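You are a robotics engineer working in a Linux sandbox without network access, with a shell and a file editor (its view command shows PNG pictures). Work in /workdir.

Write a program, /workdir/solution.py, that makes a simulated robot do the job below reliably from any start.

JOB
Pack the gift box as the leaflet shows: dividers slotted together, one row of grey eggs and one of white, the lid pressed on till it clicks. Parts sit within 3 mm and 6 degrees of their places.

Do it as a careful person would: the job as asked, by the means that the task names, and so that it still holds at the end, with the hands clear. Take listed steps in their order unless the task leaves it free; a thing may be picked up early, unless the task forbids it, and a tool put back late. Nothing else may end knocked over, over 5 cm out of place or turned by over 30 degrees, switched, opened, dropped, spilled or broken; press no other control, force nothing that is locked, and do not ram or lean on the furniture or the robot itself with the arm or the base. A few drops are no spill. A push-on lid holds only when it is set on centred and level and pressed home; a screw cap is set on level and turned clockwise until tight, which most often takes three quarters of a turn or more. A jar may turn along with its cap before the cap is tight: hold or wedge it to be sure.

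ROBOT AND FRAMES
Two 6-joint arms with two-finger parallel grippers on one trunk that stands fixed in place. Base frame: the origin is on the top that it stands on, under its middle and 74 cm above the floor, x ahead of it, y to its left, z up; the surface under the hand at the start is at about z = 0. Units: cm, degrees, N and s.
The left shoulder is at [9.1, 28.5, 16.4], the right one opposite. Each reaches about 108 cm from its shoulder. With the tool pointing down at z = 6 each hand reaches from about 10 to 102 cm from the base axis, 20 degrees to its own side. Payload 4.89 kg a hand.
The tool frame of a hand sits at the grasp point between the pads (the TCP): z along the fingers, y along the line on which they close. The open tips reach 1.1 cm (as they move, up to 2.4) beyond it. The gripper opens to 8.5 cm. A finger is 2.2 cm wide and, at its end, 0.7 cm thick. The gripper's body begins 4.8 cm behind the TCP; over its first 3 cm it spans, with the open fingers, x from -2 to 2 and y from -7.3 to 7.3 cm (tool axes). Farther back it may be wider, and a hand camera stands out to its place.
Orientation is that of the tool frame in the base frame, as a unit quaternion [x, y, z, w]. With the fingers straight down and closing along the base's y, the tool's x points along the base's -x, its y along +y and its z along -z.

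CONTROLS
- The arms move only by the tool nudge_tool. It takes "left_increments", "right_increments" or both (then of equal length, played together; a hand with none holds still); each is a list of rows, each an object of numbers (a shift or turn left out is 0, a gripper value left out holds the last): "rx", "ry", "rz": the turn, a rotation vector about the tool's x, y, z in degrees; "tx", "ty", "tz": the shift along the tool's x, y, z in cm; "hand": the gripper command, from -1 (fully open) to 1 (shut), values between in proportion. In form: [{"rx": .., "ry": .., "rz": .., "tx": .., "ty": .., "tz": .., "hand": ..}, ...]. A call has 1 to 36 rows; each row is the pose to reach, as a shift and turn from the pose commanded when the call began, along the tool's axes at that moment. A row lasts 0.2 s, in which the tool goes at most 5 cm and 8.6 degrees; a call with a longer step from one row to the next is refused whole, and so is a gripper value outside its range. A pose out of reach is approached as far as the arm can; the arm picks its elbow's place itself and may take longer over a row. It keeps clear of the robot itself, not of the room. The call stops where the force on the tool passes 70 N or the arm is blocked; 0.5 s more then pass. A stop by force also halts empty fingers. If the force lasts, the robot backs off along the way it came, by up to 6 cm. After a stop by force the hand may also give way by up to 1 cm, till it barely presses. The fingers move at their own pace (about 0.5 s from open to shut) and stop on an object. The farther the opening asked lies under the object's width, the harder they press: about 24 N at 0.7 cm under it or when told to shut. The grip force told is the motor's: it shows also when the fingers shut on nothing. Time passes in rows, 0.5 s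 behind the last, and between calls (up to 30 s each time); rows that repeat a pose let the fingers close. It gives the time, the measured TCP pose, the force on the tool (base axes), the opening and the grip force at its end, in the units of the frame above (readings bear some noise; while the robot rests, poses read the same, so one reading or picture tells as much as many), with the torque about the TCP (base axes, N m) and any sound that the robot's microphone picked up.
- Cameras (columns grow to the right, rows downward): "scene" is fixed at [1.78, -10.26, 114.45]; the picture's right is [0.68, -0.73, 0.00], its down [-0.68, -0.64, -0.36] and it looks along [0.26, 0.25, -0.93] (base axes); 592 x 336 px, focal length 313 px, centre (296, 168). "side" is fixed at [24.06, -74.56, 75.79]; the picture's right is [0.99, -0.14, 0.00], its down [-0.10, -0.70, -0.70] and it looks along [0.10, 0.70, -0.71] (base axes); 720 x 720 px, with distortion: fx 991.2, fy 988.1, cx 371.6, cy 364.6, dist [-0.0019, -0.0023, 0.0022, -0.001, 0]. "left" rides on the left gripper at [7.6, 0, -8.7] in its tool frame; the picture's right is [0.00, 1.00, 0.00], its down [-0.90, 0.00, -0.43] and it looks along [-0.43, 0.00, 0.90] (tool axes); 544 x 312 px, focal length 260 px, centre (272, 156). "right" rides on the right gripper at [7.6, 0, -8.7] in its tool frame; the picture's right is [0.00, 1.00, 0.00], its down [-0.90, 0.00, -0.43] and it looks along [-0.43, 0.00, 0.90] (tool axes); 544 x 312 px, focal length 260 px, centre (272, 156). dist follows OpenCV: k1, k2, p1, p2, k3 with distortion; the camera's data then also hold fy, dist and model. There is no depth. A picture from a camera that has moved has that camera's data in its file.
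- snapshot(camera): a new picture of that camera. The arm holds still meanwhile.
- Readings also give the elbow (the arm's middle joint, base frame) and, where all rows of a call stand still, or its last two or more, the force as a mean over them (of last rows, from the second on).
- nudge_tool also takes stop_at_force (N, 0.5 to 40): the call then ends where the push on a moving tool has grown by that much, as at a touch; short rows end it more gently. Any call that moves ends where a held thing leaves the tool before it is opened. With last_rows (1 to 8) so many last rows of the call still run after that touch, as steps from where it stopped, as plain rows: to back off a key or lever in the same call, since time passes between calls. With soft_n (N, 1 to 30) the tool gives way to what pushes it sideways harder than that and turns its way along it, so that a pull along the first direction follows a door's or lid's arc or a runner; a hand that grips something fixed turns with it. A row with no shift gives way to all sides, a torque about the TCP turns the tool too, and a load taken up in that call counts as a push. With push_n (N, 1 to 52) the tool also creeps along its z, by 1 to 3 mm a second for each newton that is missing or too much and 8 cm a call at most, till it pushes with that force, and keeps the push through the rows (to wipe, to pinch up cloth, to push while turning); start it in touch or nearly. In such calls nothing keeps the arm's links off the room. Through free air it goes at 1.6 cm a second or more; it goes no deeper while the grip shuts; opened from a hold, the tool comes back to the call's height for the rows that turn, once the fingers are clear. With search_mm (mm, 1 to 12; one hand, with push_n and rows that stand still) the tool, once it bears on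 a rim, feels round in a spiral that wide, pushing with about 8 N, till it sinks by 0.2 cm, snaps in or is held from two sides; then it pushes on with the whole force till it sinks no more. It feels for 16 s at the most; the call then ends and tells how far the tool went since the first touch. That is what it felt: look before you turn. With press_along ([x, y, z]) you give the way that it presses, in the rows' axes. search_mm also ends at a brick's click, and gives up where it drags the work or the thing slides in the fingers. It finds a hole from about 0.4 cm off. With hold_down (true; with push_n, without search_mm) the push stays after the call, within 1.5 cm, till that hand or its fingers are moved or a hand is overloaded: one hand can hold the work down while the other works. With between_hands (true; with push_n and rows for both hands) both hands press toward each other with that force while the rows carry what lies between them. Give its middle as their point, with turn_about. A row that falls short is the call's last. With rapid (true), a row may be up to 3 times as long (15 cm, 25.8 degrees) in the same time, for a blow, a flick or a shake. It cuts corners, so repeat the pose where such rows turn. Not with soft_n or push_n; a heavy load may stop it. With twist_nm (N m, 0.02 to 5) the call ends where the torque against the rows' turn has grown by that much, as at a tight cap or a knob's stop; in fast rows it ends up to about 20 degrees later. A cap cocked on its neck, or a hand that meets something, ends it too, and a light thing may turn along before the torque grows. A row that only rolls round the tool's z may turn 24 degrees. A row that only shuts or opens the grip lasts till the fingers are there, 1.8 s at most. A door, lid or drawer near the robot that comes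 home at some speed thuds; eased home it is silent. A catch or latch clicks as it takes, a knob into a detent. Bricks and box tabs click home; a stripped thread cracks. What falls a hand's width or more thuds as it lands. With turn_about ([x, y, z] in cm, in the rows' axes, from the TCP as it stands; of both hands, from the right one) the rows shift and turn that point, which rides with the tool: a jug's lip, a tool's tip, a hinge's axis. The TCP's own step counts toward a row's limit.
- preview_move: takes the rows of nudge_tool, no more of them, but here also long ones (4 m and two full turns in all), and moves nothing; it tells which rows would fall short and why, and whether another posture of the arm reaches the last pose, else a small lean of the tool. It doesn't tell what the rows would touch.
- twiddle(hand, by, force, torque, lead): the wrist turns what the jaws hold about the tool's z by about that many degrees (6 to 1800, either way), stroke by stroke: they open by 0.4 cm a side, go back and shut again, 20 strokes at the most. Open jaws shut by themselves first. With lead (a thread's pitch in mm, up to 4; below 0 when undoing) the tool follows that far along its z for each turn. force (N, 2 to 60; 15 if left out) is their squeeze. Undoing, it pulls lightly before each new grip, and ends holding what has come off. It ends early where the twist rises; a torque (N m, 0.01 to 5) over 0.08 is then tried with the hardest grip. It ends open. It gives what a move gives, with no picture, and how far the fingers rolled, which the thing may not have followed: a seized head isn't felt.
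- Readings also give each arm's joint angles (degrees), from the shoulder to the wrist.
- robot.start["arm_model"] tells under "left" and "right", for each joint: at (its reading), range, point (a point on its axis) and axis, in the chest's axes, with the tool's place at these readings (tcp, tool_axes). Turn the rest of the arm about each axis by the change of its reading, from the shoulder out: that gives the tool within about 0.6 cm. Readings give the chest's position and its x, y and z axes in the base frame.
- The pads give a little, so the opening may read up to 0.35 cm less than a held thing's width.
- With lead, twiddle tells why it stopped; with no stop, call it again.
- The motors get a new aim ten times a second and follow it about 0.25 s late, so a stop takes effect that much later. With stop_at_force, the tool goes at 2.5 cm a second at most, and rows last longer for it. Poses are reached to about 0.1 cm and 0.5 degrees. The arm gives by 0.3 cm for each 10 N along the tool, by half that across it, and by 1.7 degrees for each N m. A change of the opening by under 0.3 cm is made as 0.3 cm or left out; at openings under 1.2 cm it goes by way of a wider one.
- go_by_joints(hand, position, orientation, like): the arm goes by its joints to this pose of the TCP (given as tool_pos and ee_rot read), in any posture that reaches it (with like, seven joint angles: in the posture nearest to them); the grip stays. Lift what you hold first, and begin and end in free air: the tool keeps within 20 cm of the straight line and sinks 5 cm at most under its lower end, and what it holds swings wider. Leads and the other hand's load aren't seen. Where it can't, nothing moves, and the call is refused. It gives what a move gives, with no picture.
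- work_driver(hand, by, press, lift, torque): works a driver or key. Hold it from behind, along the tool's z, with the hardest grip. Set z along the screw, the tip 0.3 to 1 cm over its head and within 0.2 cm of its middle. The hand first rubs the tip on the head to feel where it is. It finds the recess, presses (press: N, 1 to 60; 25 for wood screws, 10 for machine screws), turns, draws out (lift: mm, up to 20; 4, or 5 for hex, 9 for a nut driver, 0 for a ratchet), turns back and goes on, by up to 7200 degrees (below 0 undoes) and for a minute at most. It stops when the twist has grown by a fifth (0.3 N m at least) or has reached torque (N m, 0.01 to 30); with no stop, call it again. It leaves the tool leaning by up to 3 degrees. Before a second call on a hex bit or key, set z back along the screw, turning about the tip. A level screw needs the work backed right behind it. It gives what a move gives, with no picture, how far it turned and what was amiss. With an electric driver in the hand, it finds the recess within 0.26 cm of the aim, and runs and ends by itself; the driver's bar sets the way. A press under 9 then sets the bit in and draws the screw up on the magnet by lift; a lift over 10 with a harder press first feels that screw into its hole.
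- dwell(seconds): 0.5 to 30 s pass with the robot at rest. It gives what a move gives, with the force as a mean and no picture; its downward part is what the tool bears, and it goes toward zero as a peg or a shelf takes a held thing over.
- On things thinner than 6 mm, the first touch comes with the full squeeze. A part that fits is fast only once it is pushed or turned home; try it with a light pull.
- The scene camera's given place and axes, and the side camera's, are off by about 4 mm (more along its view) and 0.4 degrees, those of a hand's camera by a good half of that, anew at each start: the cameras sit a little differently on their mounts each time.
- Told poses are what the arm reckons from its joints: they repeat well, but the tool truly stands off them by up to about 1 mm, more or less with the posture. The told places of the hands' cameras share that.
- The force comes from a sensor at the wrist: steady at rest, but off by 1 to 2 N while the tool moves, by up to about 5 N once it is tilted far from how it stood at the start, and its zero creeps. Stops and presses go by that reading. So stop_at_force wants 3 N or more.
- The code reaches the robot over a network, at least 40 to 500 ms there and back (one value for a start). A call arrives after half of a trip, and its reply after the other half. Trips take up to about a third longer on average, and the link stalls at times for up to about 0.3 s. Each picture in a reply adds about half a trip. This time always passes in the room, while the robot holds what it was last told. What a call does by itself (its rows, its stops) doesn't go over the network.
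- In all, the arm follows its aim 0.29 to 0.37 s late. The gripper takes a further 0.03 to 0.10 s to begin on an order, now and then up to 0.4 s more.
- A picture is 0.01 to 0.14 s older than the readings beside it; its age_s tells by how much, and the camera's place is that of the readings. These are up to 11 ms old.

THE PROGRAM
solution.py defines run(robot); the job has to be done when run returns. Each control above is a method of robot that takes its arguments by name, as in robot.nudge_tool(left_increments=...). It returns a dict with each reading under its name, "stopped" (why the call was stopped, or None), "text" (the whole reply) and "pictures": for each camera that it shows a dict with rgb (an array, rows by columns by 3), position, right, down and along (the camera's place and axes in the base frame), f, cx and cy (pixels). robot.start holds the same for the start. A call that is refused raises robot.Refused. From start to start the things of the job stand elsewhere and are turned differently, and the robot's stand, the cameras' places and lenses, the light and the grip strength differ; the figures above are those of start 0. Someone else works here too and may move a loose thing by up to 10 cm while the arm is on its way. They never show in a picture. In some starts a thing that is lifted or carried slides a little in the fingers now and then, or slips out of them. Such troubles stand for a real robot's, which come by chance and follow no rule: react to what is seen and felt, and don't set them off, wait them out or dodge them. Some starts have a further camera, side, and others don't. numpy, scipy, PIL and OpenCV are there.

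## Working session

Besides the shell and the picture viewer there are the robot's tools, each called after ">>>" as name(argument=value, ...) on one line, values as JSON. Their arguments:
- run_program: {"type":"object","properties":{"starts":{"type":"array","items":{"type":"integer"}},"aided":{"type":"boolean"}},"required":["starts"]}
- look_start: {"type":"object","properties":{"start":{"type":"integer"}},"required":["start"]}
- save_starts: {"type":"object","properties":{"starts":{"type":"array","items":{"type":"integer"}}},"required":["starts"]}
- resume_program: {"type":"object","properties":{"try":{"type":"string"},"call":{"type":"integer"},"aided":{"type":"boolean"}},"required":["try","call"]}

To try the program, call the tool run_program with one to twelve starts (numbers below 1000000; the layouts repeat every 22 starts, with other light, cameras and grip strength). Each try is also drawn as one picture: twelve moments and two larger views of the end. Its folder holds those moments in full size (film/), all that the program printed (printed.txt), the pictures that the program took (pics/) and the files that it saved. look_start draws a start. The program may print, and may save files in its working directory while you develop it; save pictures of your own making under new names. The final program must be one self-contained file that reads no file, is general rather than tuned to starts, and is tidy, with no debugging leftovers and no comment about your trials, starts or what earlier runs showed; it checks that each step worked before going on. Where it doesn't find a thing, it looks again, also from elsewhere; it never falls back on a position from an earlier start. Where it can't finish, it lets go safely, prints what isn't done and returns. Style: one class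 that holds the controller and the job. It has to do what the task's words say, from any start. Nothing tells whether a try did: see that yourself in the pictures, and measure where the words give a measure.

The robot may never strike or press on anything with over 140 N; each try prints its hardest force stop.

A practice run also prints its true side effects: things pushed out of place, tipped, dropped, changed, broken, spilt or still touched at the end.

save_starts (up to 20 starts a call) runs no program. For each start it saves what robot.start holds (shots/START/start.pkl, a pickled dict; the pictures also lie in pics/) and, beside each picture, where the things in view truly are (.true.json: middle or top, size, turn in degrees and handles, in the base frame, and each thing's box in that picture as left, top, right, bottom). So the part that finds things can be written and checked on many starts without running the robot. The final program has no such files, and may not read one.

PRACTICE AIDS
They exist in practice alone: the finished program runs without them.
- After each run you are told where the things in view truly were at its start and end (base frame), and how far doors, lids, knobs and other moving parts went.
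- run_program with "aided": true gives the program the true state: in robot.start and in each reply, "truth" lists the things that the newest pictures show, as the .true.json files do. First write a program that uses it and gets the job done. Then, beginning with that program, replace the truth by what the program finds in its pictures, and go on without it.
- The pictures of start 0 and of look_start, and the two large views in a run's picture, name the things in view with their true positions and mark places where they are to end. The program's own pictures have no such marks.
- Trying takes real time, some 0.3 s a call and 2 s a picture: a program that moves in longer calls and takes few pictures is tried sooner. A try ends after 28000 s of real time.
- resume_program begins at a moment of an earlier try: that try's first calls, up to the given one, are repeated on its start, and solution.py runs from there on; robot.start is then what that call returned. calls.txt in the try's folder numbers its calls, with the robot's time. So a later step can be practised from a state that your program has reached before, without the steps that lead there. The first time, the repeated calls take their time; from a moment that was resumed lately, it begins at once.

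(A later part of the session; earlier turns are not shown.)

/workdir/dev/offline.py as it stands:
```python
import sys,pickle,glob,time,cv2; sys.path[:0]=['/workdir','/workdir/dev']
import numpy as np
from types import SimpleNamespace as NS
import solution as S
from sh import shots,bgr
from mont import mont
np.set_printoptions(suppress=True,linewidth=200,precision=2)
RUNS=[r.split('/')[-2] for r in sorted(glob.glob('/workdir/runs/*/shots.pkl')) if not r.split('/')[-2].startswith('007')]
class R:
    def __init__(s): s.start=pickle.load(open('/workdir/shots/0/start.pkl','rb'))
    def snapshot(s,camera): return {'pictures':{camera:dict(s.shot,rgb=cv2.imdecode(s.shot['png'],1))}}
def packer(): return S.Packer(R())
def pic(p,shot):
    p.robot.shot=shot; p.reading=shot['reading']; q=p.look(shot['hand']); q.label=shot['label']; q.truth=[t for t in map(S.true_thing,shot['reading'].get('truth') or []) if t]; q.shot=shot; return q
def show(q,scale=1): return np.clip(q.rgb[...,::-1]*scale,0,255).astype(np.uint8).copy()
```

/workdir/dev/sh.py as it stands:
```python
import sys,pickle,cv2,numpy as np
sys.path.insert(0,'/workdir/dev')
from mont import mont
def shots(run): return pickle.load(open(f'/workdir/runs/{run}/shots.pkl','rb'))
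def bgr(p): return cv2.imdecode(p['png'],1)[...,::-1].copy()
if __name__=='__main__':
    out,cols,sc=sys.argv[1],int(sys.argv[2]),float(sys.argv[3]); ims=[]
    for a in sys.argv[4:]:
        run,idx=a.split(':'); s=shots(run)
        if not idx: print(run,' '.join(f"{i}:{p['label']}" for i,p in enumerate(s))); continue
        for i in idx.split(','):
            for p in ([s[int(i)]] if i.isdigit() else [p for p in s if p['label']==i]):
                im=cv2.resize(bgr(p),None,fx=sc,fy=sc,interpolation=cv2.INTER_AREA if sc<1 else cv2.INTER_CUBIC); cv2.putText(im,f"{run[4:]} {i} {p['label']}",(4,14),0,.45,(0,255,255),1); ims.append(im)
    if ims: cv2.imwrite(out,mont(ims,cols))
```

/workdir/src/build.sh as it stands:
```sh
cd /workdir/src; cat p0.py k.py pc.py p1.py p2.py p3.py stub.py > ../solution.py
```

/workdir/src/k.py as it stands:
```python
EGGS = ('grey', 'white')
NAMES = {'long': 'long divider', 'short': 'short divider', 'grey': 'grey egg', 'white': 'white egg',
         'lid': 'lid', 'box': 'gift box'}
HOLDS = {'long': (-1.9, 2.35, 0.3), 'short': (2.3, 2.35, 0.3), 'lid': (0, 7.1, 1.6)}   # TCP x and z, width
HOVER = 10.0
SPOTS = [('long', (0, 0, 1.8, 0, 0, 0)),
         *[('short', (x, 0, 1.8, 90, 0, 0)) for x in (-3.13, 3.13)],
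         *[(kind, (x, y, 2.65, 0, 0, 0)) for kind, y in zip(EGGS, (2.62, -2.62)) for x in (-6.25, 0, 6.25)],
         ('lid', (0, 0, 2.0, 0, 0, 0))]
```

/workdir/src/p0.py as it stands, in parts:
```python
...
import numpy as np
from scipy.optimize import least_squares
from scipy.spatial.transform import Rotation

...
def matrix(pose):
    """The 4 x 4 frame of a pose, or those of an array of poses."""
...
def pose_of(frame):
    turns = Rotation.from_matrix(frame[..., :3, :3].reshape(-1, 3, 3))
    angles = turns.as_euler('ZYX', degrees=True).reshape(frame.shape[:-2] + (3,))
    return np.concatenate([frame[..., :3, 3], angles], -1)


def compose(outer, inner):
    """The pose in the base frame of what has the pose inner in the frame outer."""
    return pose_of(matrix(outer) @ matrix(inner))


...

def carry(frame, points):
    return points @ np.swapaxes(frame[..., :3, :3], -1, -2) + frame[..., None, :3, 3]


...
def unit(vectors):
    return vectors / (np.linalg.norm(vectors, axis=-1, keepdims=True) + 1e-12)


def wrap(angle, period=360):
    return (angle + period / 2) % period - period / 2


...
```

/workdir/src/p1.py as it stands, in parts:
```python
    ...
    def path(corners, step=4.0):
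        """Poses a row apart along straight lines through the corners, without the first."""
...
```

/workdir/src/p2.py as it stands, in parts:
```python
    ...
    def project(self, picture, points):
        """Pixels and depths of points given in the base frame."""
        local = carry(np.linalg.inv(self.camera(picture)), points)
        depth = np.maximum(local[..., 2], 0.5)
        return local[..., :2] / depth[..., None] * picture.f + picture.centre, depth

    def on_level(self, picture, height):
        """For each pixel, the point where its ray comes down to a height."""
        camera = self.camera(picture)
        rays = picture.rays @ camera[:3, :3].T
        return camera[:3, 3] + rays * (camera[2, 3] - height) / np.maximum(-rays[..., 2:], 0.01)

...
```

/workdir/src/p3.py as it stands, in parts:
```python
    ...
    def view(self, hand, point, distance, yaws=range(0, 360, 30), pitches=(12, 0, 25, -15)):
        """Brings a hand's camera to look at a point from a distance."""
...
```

```bash
cd /workdir/src; cat >> p2.py <<'E'
    @staticmethod
    def hues(rgb):
        """Redness and yellowness: the logarithms of red over green and of green over blue."""
        logs = np.log(np.maximum(rgb, 0) + 6)
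        return logs[..., 0] - logs[..., 1], logs[..., 1] - logs[..., 2]

    def coloured(self, kind, rgb):
        """Whether colours are those of a kind of thing."""
        red, yellow = self.hues(rgb)
        if kind in DIVIDERS:
            return (yellow > 0.13) & (yellow - red > 0.05)
        if kind == 'box':
            return (red > 0.33) & (yellow < 0.03)
        if kind == 'lid':
            return (red > 0.45) | (red + yellow > 0.7)
        if kind == 'grey':
            return (red < -0.11) & (yellow < 0.03)
        return (np.abs(red + 0.03) < 0.07) & (yellow < (-0.07 if kind == 'leaflet' else -0.04))

    @staticmethod
    def outline(kind, eye):
        """Points on a thing's outline as seen from an eye, with outward normals, in its frame."""
        if kind in EGGS:
            axis = eye / EGG
            first = unit(np.cross(axis, (0.3, 1, 0.1)))
            ring = CIRCLE[:, :1] * first + CIRCLE[:, 1:2] * unit(np.cross(axis, first))
            points = axis / (axis @ axis) + ring * np.sqrt(1 - 1 / (axis @ axis))
            return points * EGG, unit(points / EGG)
        samples = []
        for middle, half in np.array(SHAPES[kind]):
            facing = np.sign(eye - middle) * (np.abs(eye - middle) > half)
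            for along, first, second in ((0, 1, 2), (1, 2, 0), (2, 0, 1)):
                for signs in ((-1, -1), (-1, 1), (1, -1), (1, 1)):
                    if (facing[first] == signs[0]) != (facing[second] == signs[1]):
                        corner, tangent = np.zeros(3), np.eye(3)[along]
                        corner[[first, second]] = signs
                        reach = max(half[along] - 0.3, 0.05)
                        samples += [(middle + corner * half + t * tangent, tangent, corner)
                                    for t in np.linspace(-reach, reach, int(reach * 6) + 4)]
        if kind == 'lid':
            samples += [((x, 0, 3.85) + 1.56 * out, (-out[1], out[0], 0), out) for x in (-6.79, 6.79) for out in CIRCLE]
        points, tangents, outward = np.array(samples).transpose(1, 0, 2)
        normals = unit(np.cross(points - eye, tangents))
        normals *= np.sign((normals * outward).sum(1, keepdims=True))
        rays = points + 0.01 * normals - eye + 1e-9
        free = np.ones(len(points), bool)
        for middle, half in np.array(SHAPES[kind]):
            low, high = (middle - half - eye) / rays, (middle + half - eye) / rays
            free &= np.minimum(low, high).max(1) > np.maximum(low, high).min(1)
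        return points[free], normals[free]

    def edges(self, picture, kind, pixels, directions, span):
        """Looks for a thing's edge up to span pixels to either side of where it is expected.
        Gives the offsets, which of them were found, and which places were in view."""
        steps = np.arange(-span - 2.5, span + 2.6, 0.5)
        grid = (pixels[:, None] + directions[:, None] * steps[:, None]).astype(np.float32)
        profile = cv2.remap(picture.rgb, grid, None, cv2.INTER_CUBIC)
        seen = cv2.remap(picture.seen.astype(np.uint8), grid, None, cv2.INTER_NEAREST) > 0
        if kind in EGGS:
            features = np.dstack([np.log(np.maximum(profile.mean(2), 0) + 20), *np.multiply(3, self.hues(profile))])
            strength = np.linalg.norm(features[:, 3:-7] - features[:, 7:-3], axis=2) * 130
            fits = self.coloured(kind, profile[:, :-10]) * 0.5 + 0.5
            fits = fits * np.where(self.coloured('grey', profile[:, 10:]) & (kind == 'grey'), 0.5, 1)
        else:
            feature = profile @ np.float32((-0.3, 1.3, -1) if kind in DIVIDERS else (1, -1, 0))
            strength = (feature[:, 3:-7] - feature[:, 7:-3]) * (1 if kind in DIVIDERS else 0.6)
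            red, yellow = self.hues(profile)
            if kind in DIVIDERS:
                inside = (yellow[:, 2:-8] > 0.09) & (yellow - red > -0.15)[:, 2:-8]
                outside = ~self.coloured(kind, profile[:, 10:])
            else:
                inside, outside = red[:, :-10] > 0.2, red[:, 10:] < np.maximum(0.45 * red[:, :-10], 0.15)
            fits = inside & outside
        offsets = steps[5:-5]
        peaks = np.zeros(strength.shape, bool)
        peaks[:, 1:-1] = (strength[:, 1:-1] >= strength[:, :-2]) & (strength[:, 1:-1] > strength[:, 2:])
        merit = strength * fits * (peaks & seen[:, :-10] & seen[:, 10:] & (strength > 5))
        best = (merit * np.exp(-0.7 * (offsets / span) ** 2)).argmax(1).clip(1, len(offsets) - 2)
        index = np.arange(len(best))
        before, peak, after = (strength[index, best + step] for step in (-1, 0, 1))
        shift = 0.25 * (before - after) / np.minimum(before - 2 * peak + after, -1e-6)
        middle = len(steps) // 2
        return offsets[best] + shift, merit[index, best] > 0, seen[:, middle - 5] & seen[:, middle + 5]

    def fit(self, pictures, kind, pose, freedom, spans=(10, 7, 5, 3, 3, 2, 2), camera_freedom=0.0):
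        """Moves a thing until its outline lies on the edges in some pictures. Freedom is how far it
        may shift along and turn about its own x, y and z. Gives its pose and the share of its
        outline that was met; with camera_freedom the camera's mount is corrected as well."""
        frame = matrix(pose)
        scale = np.r_[freedom, np.broadcast_to(camera_freedom, 6)] * np.tile(np.repeat([1, np.pi / 180], 3), 2)
        moved, support = np.zeros(12), 0.0
        for span in spans:
            rows, offsets, in_view, total = [], [], 0, 0
            for picture in pictures:
                to_camera = np.linalg.inv(self.camera(picture)) @ frame
                points, normals = self.outline(kind, np.linalg.inv(to_camera)[:3, 3])
                local, turned = carry(to_camera, points), normals @ to_camera[:3, :3].T
                pixels, depth = self.project(picture, carry(frame, points))
                offset, found, seen = self.edges(picture, kind, pixels, unit(turned[:, :2]), span)
                gain = picture.f / depth / np.linalg.norm(turned[:, :2], axis=1)
                row = np.c_[normals, np.cross(points, normals), -turned, -np.cross(local, turned)]
                rows.append((row * gain[:, None])[found])
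                offsets.append(offset[found])
                in_view, total = in_view + seen.sum(), total + len(seen)
            rows, offsets = np.concatenate(rows) * scale, np.concatenate(offsets)
            step = np.zeros(12)
            for tolerance in (0.5 * span, 0.25 * span, 0.2 * span):
                weights = 1 / (1 + ((offsets - rows @ step) / tolerance) ** 2) ** 2 / (0.15 * span + 0.3) ** 2
                step = np.linalg.solve(rows.T * weights @ rows + np.eye(12), rows.T * weights @ offsets - moved)
            moved += step
            support = (np.abs(offsets - rows @ step) < 0.9).sum() / max(in_view, 0.3 * total)
            frame = frame @ twist(step[:6] * scale[:6])
            self.mount[pictures[0].hand] = self.mount[pictures[0].hand] @ twist(step[6:] * scale[6:])
        return pose_of(frame), support

    def off_leaflet(self, picture):
        """The pixels in which the work top shows, and neither the robot nor the leaflet."""
        x, y, _ = self.on_level(picture, 2.5).transpose(2, 0, 1)
        mask = picture.seen & (x > AREA[0]) & (x < AREA[1]) & (np.abs(y) < AREA[2])
        if self.leaflet is None:
            return mask
        sheet = matrix(compose(self.leaflet.pose, (0, 0, 0, 0, -54, 0)))
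        to_sheet = np.linalg.inv(sheet) @ self.camera(picture)
        rays = picture.rays @ to_sheet[:3, :3].T
        reach = -to_sheet[2, 3] / (rays[..., 2] + 1e-9)
        up, side = (to_sheet[axis, 3] + reach * rays[..., axis] for axis in (0, 1))
        return mask & ~((reach > 0) & (up > 0.5) & (up < 35) & (np.abs(side) < 22))

    def search(self, pictures, kind, masks, freedom):
        """The pose at which a thing covers its colour best within masks of some pictures, found by
        breeding random poses, and its misfit in cm."""
        inner, outer = PROBES[kind]
        random = np.random.default_rng(len(pictures))
        fields, seeds = [], []
        for picture, mask in zip(pictures, masks):
            colour = self.coloured(kind, cv2.GaussianBlur(picture.rgb, (0, 0), 0.8)) & mask
            colour = cv2.morphologyEx(colour.astype(np.uint8), cv2.MORPH_OPEN, np.ones((2, 2)))
            field = cv2.distanceTransform(1 - colour, cv2.DIST_L2, 3) - cv2.distanceTransform(colour, cv2.DIST_L2, 3)
            fields.append(np.where(picture.seen, np.minimum(field, 999), np.nan).astype(np.float32))
            seeds.append(self.on_level(picture, inner[:, 2].mean() + RESTING[kind])[colour > 0])
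        seeds = np.concatenate(seeds)
        if len(seeds) < 30:
            return None, np.inf
        poses = np.c_[random.choice(seeds, 4000)[:, :2], np.tile((RESTING[kind], 0, 0, 0), (4000, 1))]
        spread = np.array(freedom, float)
        for round_ in range(16):
            poses = poses + random.normal(size=poses.shape) * spread * (np.arange(len(poses)) >= 60 * (round_ > 0))[:, None]
            points, cap = carry(matrix(poses), np.r_[inner, outer]), max(3 * 0.75 ** round_, 0.5)
            misfit = 0
            for picture, field in zip(pictures, fields):
                pixels, depth = self.project(picture, points)
                away = cv2.remap(field, pixels.astype(np.float32), None, cv2.INTER_NEAREST, borderValue=np.nan)
                away = away * depth / picture.f
                misfit = misfit + np.nan_to_num(away[:, :len(inner)].clip(0, cap), nan=0.4 * cap).mean(1)
                misfit = misfit + np.nan_to_num((-away[:, len(inner):]).clip(0, cap), nan=0.1 * cap).mean(1)
            order = np.argsort(misfit)[:60]
            poses = np.tile(poses[order], (15, 1))
            spread = np.minimum(spread, (3, 3, 1.5, 30, 15, 50)) * 0.8
        return poses[0], misfit[order[0]] / len(pictures)

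    def eggs_in(self, picture):
        """The eggs that a picture shows."""
        camera = self.camera(picture)[:3, 3]
        x, y = np.meshgrid(*[np.arange(c - 1.1 * camera[2], c + 1.1 * camera[2], 0.4) for c in camera[:2]])
        points = np.dstack([x, y, np.full(x.shape, 2.4)])
        pixels = self.project(picture, points)[0].astype(np.float32)
        top = cv2.remap(cv2.GaussianBlur(picture.rgb, (0, 0), 1), pixels, None, cv2.INTER_LINEAR)
        free = cv2.remap(self.off_leaflet(picture).astype(np.float32), pixels, None, cv2.INTER_NEAREST)
        radius = np.hypot(*np.mgrid[-11:12, -11:12]) * 0.4

        def mean(values, zone):
            kernel = zone / zone.sum()
            return cv2.filter2D(values * free, -1, kernel) / (cv2.filter2D(free, -1, kernel) + 0.02)

        red, yellow = self.hues(top)
        eggs = []
        for kind, feature, least in (('grey', -red.clip(-0.2, 0), 0.07),
                                     ('white', np.log(top[..., 2] + 6) - 2 * yellow.clip(-0.15, 0.05), 0.25)):
            contrast = mean(feature, radius < 1.8) - mean(feature, (radius > 3.2) & (radius < 4.4))
            contrast *= (mean(self.coloured(kind, top).astype(np.float32), radius < 1.6) > 0.6) * free
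            peaks = np.argwhere((contrast > least) & (contrast == cv2.dilate(contrast, np.ones((9, 9)))))
            for row, column in sorted(peaks, key=lambda peak: -contrast[tuple(peak)])[:8]:
                spans = np.maximum(np.array([1.2, 0.9, 0.6, 0.4, 0.25, 0, 0]) * picture.f / camera[2], 2).round()
                pose, support = max((self.fit([picture], kind, (*points[row, column], yaw, 0, 0), (2, 2, 0.3, 0, 0, 60), spans)
                                     for yaw in (0, 90)), key=lambda result: result[1])
                if support > 0.0 and all(np.linalg.norm(egg.pose[:2] - pose[:2]) > 3.5 for egg in eggs):
                    eggs.append(SimpleNamespace(kind=kind, pose=pose, support=support, contrast=contrast[row, column]))
        return eggs

E
python - <<'E'
s=open('p0.py').read()
s=s.replace("def carry(frame","""def twist(step):
    \"\"\"The frame of a small shift and turn, the turn given as a rotation vector in radians.\"\"\"
    frame = np.eye(4)
    frame[:3, :3], frame[:3, 3] = Rotation.from_rotvec(step[3:]).as_matrix(), step[:3]
    return frame


def lattice(xs, ys, zs):
    return np.array([(x, y, z) for x in xs for y in ys for z in zs], float)


def carry(frame""").replace("from scipy.optimize import least_squares\n","")
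open('p0.py','w').write(s)
s=open('k.py').read()
s=s.replace("NAMES =","DIVIDERS = ('long', 'short')\nNAMES =").rstrip('\n')+'''
AREA = (-10, 62, 62)                        # least and greatest x and greatest |y| of loose things
EGG = np.array([2.75, 2.25, 2.25])
CIRCLE = np.array([(np.cos(a), np.sin(a), 0) for a in np.linspace(0, 2 * np.pi, 48, endpoint=False)])
RESTING = {'box': 0, 'lid': 0, 'leaflet': 0, 'long': 2.4, 'short': 2.4}
SHAPES = {'box': (((0, 0, 1.02), (9.85, 5.58, 1.02)), ((0, 0, 2.67), (9.49, 5.25, 0.64))),
          'lid': (((0, 0, 5.65), (3.9, 0.73, 0.47)), *[((x, 0, 4.5), (0.4, 0.73, 0.68)) for x in (-3.5, 3.5)]),
          'long': (((0, 0, 0), (9.25, 0.15, 1.4)),),
          'short': (((0, 0, 0), (5, 0.15, 1.4)),)}
PROBES = {'box': (np.r_[lattice(np.linspace(-9.2, 9.2, 9), (-5, 5), [3]), lattice((-9.2, 9.2), (-2.6, 2.6), [3])],
                  np.r_[lattice(np.linspace(-9, 9, 5), (-7.3, 7.3), [1.7]), lattice((-11.5, 11.5), (-4, 0, 4), [1.7])]),
          'lid': (np.r_[lattice(np.linspace(-3.6, 3.6, 5), (-0.5, 0.5), [6]), lattice((-7.7, -6, 6, 7.7), (-0.9, 0.9), [3.85])],
                  np.r_[lattice(np.linspace(-7, 7, 5), (-3.3, 3.3), [4.3]), lattice((-9.3, 9.3), (-1, 1), [3.85])]),
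          'long': (lattice(np.linspace(-8.9, 8.9, 8), [0], (-1.1, 0, 1.2)), lattice((-10.2, 10.2), [0], (-0.5, 0.5))),
          'short': (lattice(np.linspace(-4.6, 4.6, 6), [0], (-1.1, 0, 1.2)), lattice((-6, 6), [0], (-0.5, 0.5))),
          'leaflet': (np.r_[lattice((0.4, 1), np.linspace(-20, 20, 9), [1]), *[lattice([s], (-20.3, 20.3), [1.38 * s]) for s in (3, 6, 9, 12)]],
                      np.r_[lattice([-0.8], np.linspace(-20, 20, 9), [0]), *[lattice([s], (-22.3, 22.3), [1.38 * s]) for s in (1, 3, 6)]])}


'''
open('k.py','w').write(s)
E
sh build.sh; cd ..; cat > dev/t_eggs.py <<'E'
import sys; sys.path.insert(0,'/workdir/dev')
from offline import *
rows=[]; miss=[]; ims=[]; t0=time.time(); n=0
for run in RUNS:
    p=packer()
    for i,s in enumerate(shots(run)):
        if s['label']!='survey' and not (s['label'][1:]=='hover' and s['label'][0] in '345678'): continue
        q=pic(p,s); p.leaflet=([t for t in q.truth if t.kind=='leaflet'] or [p.leaflet])[0]
        eggs=p.eggs_in(q); n+=1; T=[t for t in q.truth if t.kind in S.EGGS]; far=s['label']=='survey'
        for e in eggs:
            d=[np.linalg.norm(t.pose[:2]-e.pose[:2]) if t.kind==e.kind else 99 for t in T] or [99]; k=np.argmin(d)
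            rows.append((far,e.kind=='white',d[k],S.wrap(e.pose[3]-T[k].pose[3],180) if T else 0,e.support,e.contrast,RUNS.index(run),i,*e.pose[:3]))
        m=p.off_leaflet(q)
        for t in T:
            uv=p.project(q,t.pose[None,:3]+2*S.CIRCLE[::8])[0].round().astype(int)
            if (uv>=0).all() and (uv<[544,312]).all() and m[uv[:,1],uv[:,0]].all() and not any(e.kind==t.kind and np.linalg.norm(t.pose[:2]-e.pose[:2])<1.5 for e in eggs): miss.append((run,i,s['label'],t.kind,t.pose[:3],uv[0]))
r=np.array(rows); print(n,'pics',(time.time()-t0)/n); pickle.dump((r,miss),open('/tmp/eggs.pkl','wb'))
for far in (1,0):
    for w in (0,1):
        a=r[(r[:,0]==far)&(r[:,1]==w)]; g=a[a[:,2]<1.5]; b=a[a[:,2]>=1.5]; P=lambda v,q=(50,90,99):np.percentile(v,q) if len(v) else []
        print('far',far,'white',w,'true',len(g),'err',P(g[:,2]),'yaw',P(abs(g[:,3])),'sup',P(g[:,4],(1,5,20,50)),'con',P(g[:,5],(1,5,50)),'| false',len(b),'sup',P(b[:,4],(50,80,95,100)))
print(len(miss)); [print(m) for m in miss[:15]]
E
python dev/t_eggs.py
```

```text
119 pics 0.13738059196151606
far 1 white 0 true 101 err [0.27 0.53 0.87] yaw [ 2.92 14.19 41.65] sup [0.71 0.76 0.88 0.96] con [0.1  0.14 0.18] | false 25 sup [0.68 0.75 0.78 0.79]
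far 1 white 1 true 121 err [0.27 0.51 1.05] yaw [ 1.9  12.11 79.64] sup [0.65 0.76 0.93 0.98] con [0.44 0.66 0.78] | false 160 sup [0.63 0.72 0.8  0.91]
far 0 white 0 true 66 err [0.27 0.99 1.42] yaw [ 2.8  61.05 83.48] sup [0.53 0.59 0.69 0.88] con [0.12 0.14 0.18] | false 1 sup [0.52 0.52 0.52 0.52]
far 0 white 1 true 56 err [0.24 0.91 1.46] yaw [ 1.3  16.41 49.88] sup [0.5  0.6  0.94 1.  ] con [0.37 0.5  0.81] | false 66 sup [0.63 0.73 0.83 0.9 ]
5
('008_start0', 46, '5hover', 'white', array([21.4 , 45.3 ,  2.25]), array([ 35, 208]))
('009_start1', 5, 'survey', 'white', array([43.3 , 21.6 ,  2.25]), array([130, 187]))
('009_start1', 5, 'survey', 'white', array([44.  , 34.5 ,  2.25]), array([200, 191]))
('009_start1', 53, '6hover', 'grey', array([28.2,  1.1,  2.7]), array([ 49, 228]))
('009_start17', 71, '8hover', 'grey', array([46.5, 10.1,  2.7]), array([323, 240]))
```

```bash
cd /workdir; ls; ls src dev runs; cat src/build.sh; cat src/p0.py src/k.py src/pc.py
```

```text
dev
pics
runs
shots
solution.py
src
start0
dev:
__pycache__
chroma.py
crop.py
ex.py
fake.py
fitbox.py
fitdiv.py
flt.sh
gfit.py
kin.py
m1.png
m2.png
mont.py
mount.py
offline.py
post.py
probe_an.py
sh.py
summ.py
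t_eggs.py
truth.py
up.py
vis.py
wb.py

runs:
003_start0
004_start2
005_start2
006_start2
007_start0
007_start1
007_start17
007_start7
008_start0
009_start1
009_start11
009_start17
009_start3
009_start4
009_start5
009_start7
009_start8

src:
build.sh
k.py
p0.py
p1.py
p2.py
p3.py
pc.py
stub.py
cd /workdir/src; cat p0.py k.py pc.py p1.py p2.py p3.py stub.py > ../solution.py
"""Packs the gift box: long divider, two short dividers, a grey and a white row of eggs, lid.

Lengths are in cm, angles in degrees. A pose is (x, y, z, yaw, pitch, roll). A hand's frame
has x pointing away from its camera, y along the closing line and z up the wrist, so the pose
of a hand that points straight down has no pitch and no roll.
"""
from types import SimpleNamespace

import cv2
import numpy as np
from scipy.spatial.transform import Rotation

HANDS = ('right', 'left')
OTHER = {'right': 'left', 'left': 'right'}
OUTWARD = {'right': -1, 'left': 1}
TO_TOOL = np.array([-1.0, 1.0, -1.0])       # hand axes to the robot's tool axes, and back
WIDEST = 8.5

# The arm as chains of spheres: radius and count for base, shoulder, upper arm, elbow,
# forearm, three wrist links, jaws and camera; then height, width and radius along a finger.
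CHAINS = ((6.5, 4), (6, 4), (5, 8), (6.5, 4), (3.8, 10), (4, 4), (4, 4), (4, 5), (2.6, 3), (2.5, 2))
FINGER = np.array([(0.45, -0.65, 0.45), (0.45, 0, 0.45), (0.45, 0.65, 0.45), (1.5, -0.45, 0.7),
                   (1.5, 0.45, 0.7), (2.8, 0, 1.1), (4.5, 0, 1.5)])
RADII = np.r_[[r for r, n in CHAINS for _ in range(n)], FINGER[:, 2], FINGER[:, 2]]
TRUNK, FOREARM, WRIST, JAWS, FINGERS = 14, 20, 34, 43, 48   # where these parts begin or end

# Obstacles are rounded blocks: pose, half size and rounding.
ROOM = (((0, 0, 2, 0, 0, 0), (0, 0, 3), 6.3),               # camera post: foot, plate, pole
        ((-2, 0, 8.6, 0, 0, 0), (9, 2.7, 1.1), 2.0),
        ((-11, 0, 54, 0, -13.8, 0), (0, 0, 46), 4.5),
        ((125, 0, 0, 0, 0, 0), (50, 200, 200), 0),          # all beyond the work top
        ((0, 117, 0, 0, 0, 0), (200, 50, 28), 0),
        ((0, -117, 0, 0, 0, 0), (200, 50, 28), 0))
BLOCKS = {'box': ((0, 0, 1.7, 0, 0, 0), (9.9, 5.65, 1.7), 0),
          'lid': ((0, 0, 1.95, 0, 0, 0), (9.9, 5.65, 1.95), 0),
          'long': ((0, 0, 0, 0, 0, 0), (9.25, 0.15, 1.4), 0),
          'short': ((0, 0, 0, 0, 0, 0), (5, 0.15, 1.4), 0),
          'grey': ((0, 0, 0, 0, 0, 0), (0.5, 0, 0), 2.25),
          'white': ((0, 0, 0, 0, 0, 0), (0.5, 0, 0), 2.25),
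          'leaflet': ((16.1, 0, 8.5, 0, -54, 0), (16.4, 21, 8), 1.5)}
FREE_HEIGHT = 6.5                           # nothing loose on the top stands higher


def matrix(pose):
    """The 4 x 4 frame of a pose, or those of an array of poses."""
    pose = np.asarray(pose, float)
    turns = Rotation.from_euler('ZYX', pose[..., 3:].reshape(-1, 3), degrees=True)
    frame = np.zeros(pose.shape[:-1] + (4, 4))
    frame[..., :3, :3] = turns.as_matrix().reshape(pose.shape[:-1] + (3, 3))
    frame[..., :3, 3] = pose[..., :3]
    frame[..., 3, 3] = 1
    return frame


def pose_of(frame):
    turns = Rotation.from_matrix(frame[..., :3, :3].reshape(-1, 3, 3))
    angles = turns.as_euler('ZYX', degrees=True).reshape(frame.shape[:-2] + (3,))
    return np.concatenate([frame[..., :3, 3], angles], -1)


def compose(outer, inner):
    """The pose in the base frame of what has the pose inner in the frame outer."""
    return pose_of(matrix(outer) @ matrix(inner))


def relative(outer, pose):
    """The pose as seen from the frame outer."""
    return pose_of(np.linalg.inv(matrix(outer)) @ matrix(pose))


def twist(step):
    """The frame of a small shift and turn, the turn given as a rotation vector in radians."""
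    frame = np.eye(4)
    frame[:3, :3], frame[:3, 3] = Rotation.from_rotvec(step[3:]).as_matrix(), step[:3]
    return frame


def lattice(xs, ys, zs):
    return np.array([(x, y, z) for x in xs for y in ys for z in zs], float)


def carry(frame, points):
    return points @ np.swapaxes(frame[..., :3, :3], -1, -2) + frame[..., None, :3, 3]


def raised(pose, height):
    return np.asarray(pose, float) + (0, 0, height, 0, 0, 0)


def unit(vectors):
    return vectors / (np.linalg.norm(vectors, axis=-1, keepdims=True) + 1e-12)


def wrap(angle, period=360):
    return (angle + period / 2) % period - period / 2


def tip_length(opening):
    """How far the fingertips reach beyond the TCP at an opening."""
    return np.sqrt(5.75 ** 2 - (opening / 2 - 0.55) ** 2) - 3.3


def sphere_gaps(centres, radii, others, other_radii):
    """The least gap between two sets of spheres, for each pose."""
    squares = ((centres ** 2).sum(-1)[..., None] + (others ** 2).sum(-1)[..., None, :]
               - 2 * centres @ np.swapaxes(others, -1, -2))
    return (np.sqrt(np.abs(squares)) - radii[:, None] - other_radii).min((-1, -2))


def block_gaps(centres, radii, blocks):
    """The least gap between a set of spheres and some rounded blocks, for each pose."""
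    least = np.full(centres.shape[:-2], np.inf)
    for pose, half, rounding in blocks:
        beyond = np.abs(carry(np.linalg.inv(matrix(pose)), centres)) - half
        distance = np.linalg.norm(np.maximum(beyond, 0), axis=-1) + np.minimum(beyond.max(-1), 0)
        least = np.minimum(least, (distance - rounding - radii).min(-1))
    return least


EGGS = ('grey', 'white')
DIVIDERS = ('long', 'short')
NAMES = {'long': 'long divider', 'short': 'short divider', 'grey': 'grey egg', 'white': 'white egg',
         'lid': 'lid', 'box': 'gift box'}
HOLDS = {'long': (-1.9, 2.35, 0.3), 'short': (2.3, 2.35, 0.3), 'lid': (0, 7.1, 1.6)}   # TCP x and z, width
HOVER = 10.0
SPOTS = [('long', (0, 0, 1.8, 0, 0, 0)),
         *[('short', (x, 0, 1.8, 90, 0, 0)) for x in (-3.13, 3.13)],
         *[(kind, (x, y, 2.65, 0, 0, 0)) for kind, y in zip(EGGS, (2.62, -2.62)) for x in (-6.25, 0, 6.25)],
         ('lid', (0, 0, 2.0, 0, 0, 0))]
AREA = (-10, 62, 62)                        # least and greatest x and greatest |y| of loose things
EGG = np.array([2.75, 2.25, 2.25])
CIRCLE = np.array([(np.cos(a), np.sin(a), 0) for a in np.linspace(0, 2 * np.pi, 48, endpoint=False)])
RESTING = {'box': 0, 'lid': 0, 'leaflet': 0, 'long': 2.4, 'short': 2.4}
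SHAPES = {'box': (((0, 0, 1.02), (9.85, 5.58, 1.02)), ((0, 0, 2.67), (9.49, 5.25, 0.64))),
          'lid': (((0, 0, 5.65), (3.9, 0.73, 0.47)), *[((x, 0, 4.5), (0.4, 0.73, 0.68)) for x in (-3.5, 3.5)]),
          'long': (((0, 0, 0), (9.25, 0.15, 1.4)),),
          'short': (((0, 0, 0), (5, 0.15, 1.4)),)}
PROBES = {'box': (np.r_[lattice(np.linspace(-9.2, 9.2, 9), (-5, 5), [3]), lattice((-9.2, 9.2), (-2.6, 2.6), [3])],
                  np.r_[lattice(np.linspace(-9, 9, 5), (-7.3, 7.3), [1.7]), lattice((-11.5, 11.5), (-4, 0, 4), [1.7])]),
          'lid': (np.r_[lattice(np.linspace(-3.6, 3.6, 5), (-0.5, 0.5), [6]), lattice((-7.7, -6, 6, 7.7), (-0.9, 0.9), [3.85])],
                  np.r_[lattice(np.linspace(-7, 7, 5), (-3.3, 3.3), [4.3]), lattice((-9.3, 9.3), (-1, 1), [3.85])]),
          'long': (lattice(np.linspace(-8.9, 8.9, 8), [0], (-1.1, 0, 1.2)), lattice((-10.2, 10.2), [0], (-0.5, 0.5))),
          'short': (lattice(np.linspace(-4.6, 4.6, 6), [0], (-1.1, 0, 1.2)), lattice((-6, 6), [0], (-0.5, 0.5))),
          'leaflet': (np.r_[lattice((0.4, 1), np.linspace(-20, 20, 9), [1]), *[lattice([s], (-20.3, 20.3), [1.38 * s]) for s in (3, 6, 9, 12)]],
                      np.r_[lattice([-0.8], np.linspace(-20, 20, 9), [0]), *[lattice([s], (-22.3, 22.3), [1.38 * s]) for s in (1, 3, 6)]])}


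class Packer:
    """Controls the robot and does the job."""

    def __init__(self, robot):
        self.robot = robot
        self.reading = robot.start
        chest = np.array(robot.start['chest position'])
        self.base = {hand: chest + robot.start['arm_model'][hand]['point'][0] for hand in HANDS}
        self.mount = {}
        for hand in HANDS:
            shot, camera = robot.start['pictures'][hand], np.eye(4)
            camera[:3] = np.transpose([shot[key] for key in ('right', 'down', 'along', 'position')])
            self.mount[hand] = matrix(relative(self.pose(hand), pose_of(camera)))
        self.tint = dict.fromkeys(HANDS, np.array([0.05, 0, -0.2]))
        self.load = dict.fromkeys(HANDS)
        self.leaflet = None
        self.box = None
        self.things = []
        self.failed = []
```

```bash
cd /workdir; cat src/p1.py
```

```text
    # ------------------------------------------------------------------ moving

    def pose(self, hand):
        frame = np.eye(4)
        frame[:3, :3] = Rotation.from_quat(self.reading[hand + '_ee_rot']).as_matrix() * TO_TOOL
        frame[:3, 3] = self.reading[hand + '_tool_pos']
        return pose_of(frame)

    def opening(self, hand):
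        return self.reading[hand + '_opening']

    def nudge(self, hand, rows, **options):
        self.reading = self.robot.nudge_tool(**{hand + '_increments': rows}, **options)
        return self.reading['stopped']

    def set_grip(self, hand, opening):
        self.nudge(hand, [{'hand': 1 - 2 * opening / WIDEST}])

    def rows(self, hand, path):
        """Rows that take the hand from where it is through the poses of a path."""
        steps = np.linalg.inv(matrix(self.pose(hand))) @ matrix(path)
        turns = Rotation.from_matrix(steps[:, :3, :3]).as_rotvec(degrees=True)
        values = np.c_[steps[:, :3, 3] * TO_TOOL, turns * TO_TOOL]
        return [dict(zip(('tx', 'ty', 'tz', 'rx', 'ry', 'rz'), row)) for row in values.tolist()]

    @staticmethod
    def path(corners, step=4.0):
        """Poses a row apart along straight lines through the corners, without the first."""
        legs = []
        for start, end in zip(corners, corners[1:]):
            way = end - start
            count = int(max(np.linalg.norm(way[:3]) / step, np.abs(way[3:]).sum() / 8)) + 1
            legs.append(start + way * np.arange(1, count + 1)[:, None] / count)
        return np.concatenate(legs)

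    def follow(self, hand, path, **options):
        """Moves along a path and comes to rest; tells whether the force stopped it."""
        while len(path):
            turned = np.cumsum(np.abs(np.diff(path[:, 3:], axis=0, prepend=path[:1, 3:])).sum(1))
            count = min(34, int((turned < 160).sum()))
            rows = self.rows(hand, path[:count])
            if self.nudge(hand, rows + rows[-1:] * 2, **options):
                return True
            if np.linalg.norm(self.pose(hand)[:3] - path[count - 1, :3]) > 2.5:
                raise RuntimeError(f'the {hand} arm fell short')
            path = path[count:]
        return False

    def straight(self, hand, goal, step=2.0, **options):
        start = self.pose(hand)
        goal = np.r_[goal[:3], start[3] + wrap(goal[3] - start[3]), goal[4:]]
        return self.follow(hand, self.path([start, goal], step), **options)

    def rise(self, hand, height, step=2.0, **options):
        return self.straight(hand, raised(self.pose(hand), height), step, **options)

    # ---------------------------------------------------------------- planning

    def arm(self, hand, poses, opening=WIDEST):
        """Sphere centres of an arm for poses of its hand, whether its joints allow each
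        pose, and the bearing of its first joint."""
        frames = matrix(np.atleast_2d(poses))
        ahead, across, up, tcp = frames[:, :3].transpose(2, 0, 1)
        base = self.base[hand] + 0 * tcp
        wrist = tcp + 24.2 * up
        offset = wrist - base
        reach = np.hypot(offset[:, 0], offset[:, 1])
        bearing = (np.arctan2(offset[:, 1], offset[:, 0])
                   + OUTWARD[hand] * np.arcsin(13.4 / np.maximum(reach, 13.4)))
        out = np.c_[np.cos(bearing), np.sin(bearing), 0 * bearing]
        vertical = np.array([0, 0, 1.0])
        left = np.cross(vertical, out)
        inward = -OUTWARD[hand] * left
        link = unit(np.cross(left, up))
        bend = wrist - 10 * link
        far, high = ((bend - base) * out).sum(1), (bend - base)[:, 2]
        fold = np.arccos(np.clip((far ** 2 + high ** 2 - 42.5 ** 2 - 39.2 ** 2) / (2 * 42.5 * 39.2), -1, 1))
        lean = np.arctan2(far, high) - np.arctan2(39.2 * np.sin(fold), 42.5 + 39.2 * np.cos(fold))
        elbow = base + 42.5 * (np.sin(lean)[:, None] * out + np.cos(lean)[:, None] * vertical)
        spin = np.arctan2((np.cross(link, ahead) * up).sum(1), (link * ahead).sum(1))
        bearing, fold, spin = np.degrees([bearing, fold, spin])
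        allowed = (reach > 16) & (fold > 14) & (fold < 158) & (np.abs(bearing) < 167) & (np.abs(spin) < 171)
        knuckle = (2.9 + opening / 4) * across
        ends = ((base - 16.4 * vertical, base + 2 * vertical), (base, base + 15 * inward),
                (base + 13.8 * inward, elbow + 13.8 * inward), (elbow + 14 * inward, elbow + 2 * inward),
                (elbow + 0.7 * inward, bend - 12.7 * inward), (bend - 12.7 * inward, bend),
                (bend - 2 * link, wrist), (wrist + 2 * up, tcp + 10 * up),
                (tcp + 6.3 * up - knuckle, tcp + 6.3 * up + knuckle),
                (tcp + 11 * up - 4 * ahead, tcp + 10 * up - 8 * ahead))
        parts = [np.linspace(a, b, count, axis=1) for (a, b), (_, count) in zip(ends, CHAINS)]
        for side in (-1, 1):
            finger = np.c_[FINGER[:, 1], side * (opening / 2 + FINGER[:, 2]), FINGER[:, 0] - tip_length(opening)]
            parts.append(carry(frames, finger))
        return np.concatenate(parts, 1), allowed, bearing

    def spheres(self, hand, poses, opening, load):
        """As arm, with the spheres of a load (its kind and its pose in the hand) and the radii."""
        centres, allowed, _ = self.arm(hand, poses, opening)
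        if load is None:
            return centres, RADII, allowed
        middle, half, rounding = BLOCKS[load.kind]
        radius = half[2] + rounding
        spans = [np.linspace(-1, 1, int(h / radius) + 2) * max(h + rounding - radius, 0) for h in half[:2]]
        grid = np.unique([(x, y, middle[2]) for x in spans[0] for y in spans[1]], axis=0)
        points = carry(matrix(np.atleast_2d(poses)) @ matrix(load.grip), grid)
        return np.concatenate([centres, points], 1), np.r_[RADII, [radius] * len(grid)], allowed

    @staticmethod
    def blocks(things):
        return [(compose(t.pose, BLOCKS[t.kind][0]), *BLOCKS[t.kind][1:]) for t in things]

    def own_room(self, hand, poses, opening, load=None, floor=-9.0):
        """The room to spare between an arm and itself or what stands fixed, for each pose."""
        centres, radii, allowed = self.spheres(hand, poses, opening, load)
        gaps = [sphere_gaps(centres[:, WRIST:], radii[WRIST:], centres[:, :TRUNK], radii[:TRUNK]) - 3,
                sphere_gaps(centres[:, JAWS:], radii[JAWS:], centres[:, FOREARM:WRIST - 4], radii[FOREARM:WRIST - 4]) - 2,
                block_gaps(centres[:, TRUNK:], radii[TRUNK:], [*ROOM, *self.blocks([self.leaflet])]),
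                (centres[:, TRUNK:, 2] - radii[TRUNK:]).min(1) - floor]
        return np.where(allowed, np.min(gaps, 0), -99)

    def shared_room(self, hand, poses, opening, load, other_pose):
        """The room to spare between an arm and the other arm, for each pose."""
        centres, radii, _ = self.spheres(hand, poses, opening, load)
        return sphere_gaps(centres[:, 8:], radii[8:], self.arm(OTHER[hand], other_pose)[0], RADII) - 3.2

    def rests(self, hand):
        """High poses in which an arm can wait, the usual one first."""
        bearings = OUTWARD[hand] * np.array([50, 80, 110, 140, 164, 15])
        frames = np.array([(*self.base[hand][:2], 40, bearing, 0, 0) for bearing in bearings])
        return compose(frames, (42, -13.4 * OUTWARD[hand], 0, 0, 0, 0))

    def route(self, hand, goal, other_pose):
        """A free path from the hand's pose to a goal, or None."""
        def unwound(poses):
            bearing = self.arm(hand, poses)[2]
            return np.c_[poses[:, :3], bearing + wrap(poses[:, 3] - bearing), poses[:, 4:]]

        def room(poses):
            state = self.opening(hand), self.load[hand]
            return np.minimum(self.own_room(hand, poses, *state, FREE_HEIGHT),
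                              self.shared_room(hand, poses, *state, other_pose))

        start, goal = ends = unwound(np.array([self.pose(hand), goal]))
        least = max(min(0, room(ends).min() - 0.3), -6)
        noise = np.random.default_rng(0).normal(size=(400, 6)) * np.linspace(0.1, 1.5, 400)[:, None]
        vias = ends.mean(0) + noise * (20, 20, 10, 70, 10, 0)
        vias[:, 2] = ends[:, 2].min() + np.abs(vias[:, 2] - ends[:, 2].min())
        vias = unwound(vias)
        vias = vias[room(vias) > 0]
        x, y = (ends[:, :2] - self.base[hand][:2]).T
        swing = np.linspace(*np.hypot(x, y), 9) * np.exp(1j * np.linspace(*np.arctan2(y, x), 9))
        arc = np.c_[self.base[hand][:2] + np.c_[swing.real, swing.imag], np.linspace(start, goal, 9)[:, 2:]]
        ways = [[start, goal], list(arc)] + [[start, via, goal] for via in vias[:20]]
        ways += [[start, *[np.r_[p[:2], max(h, p[2]), p[3:]] for p in arc], goal] for h in (ends[:, 2].max(), 38)]
        ways += [[start, via, goal] for via in vias[20:]]
        ways += [[start, first, second, goal] for first, second in zip(vias, vias[::-1])]
        for way in ways:
            path = self.path(way)
            if room(path).min() >= least:
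                return path
        return None

    def travel(self, hand, goal, then=()):
        """Takes a hand to a goal in free air; the other arm makes way for that and for the
        poses that follow."""
        other, poses = OTHER[hand], np.array([goal, *then])
        places = [self.pose(other), *self.rests(other)]
        room = [min(self.shared_room(hand, poses, self.opening(hand), self.load[hand], place).min(), 1.5)
                for place in places]
        for index in np.argsort(np.negative(room), kind='stable'):
            path = self.route(hand, goal, places[index])
            aside = self.route(other, places[index], self.pose(hand)) if index and path is not None else []
            if path is not None and aside is not None:
                if self.follow(other, aside) or self.follow(hand, path):
                    raise RuntimeError('an arm was stopped on its way')
                return
        raise RuntimeError(f'no free way for the {hand} arm')
```

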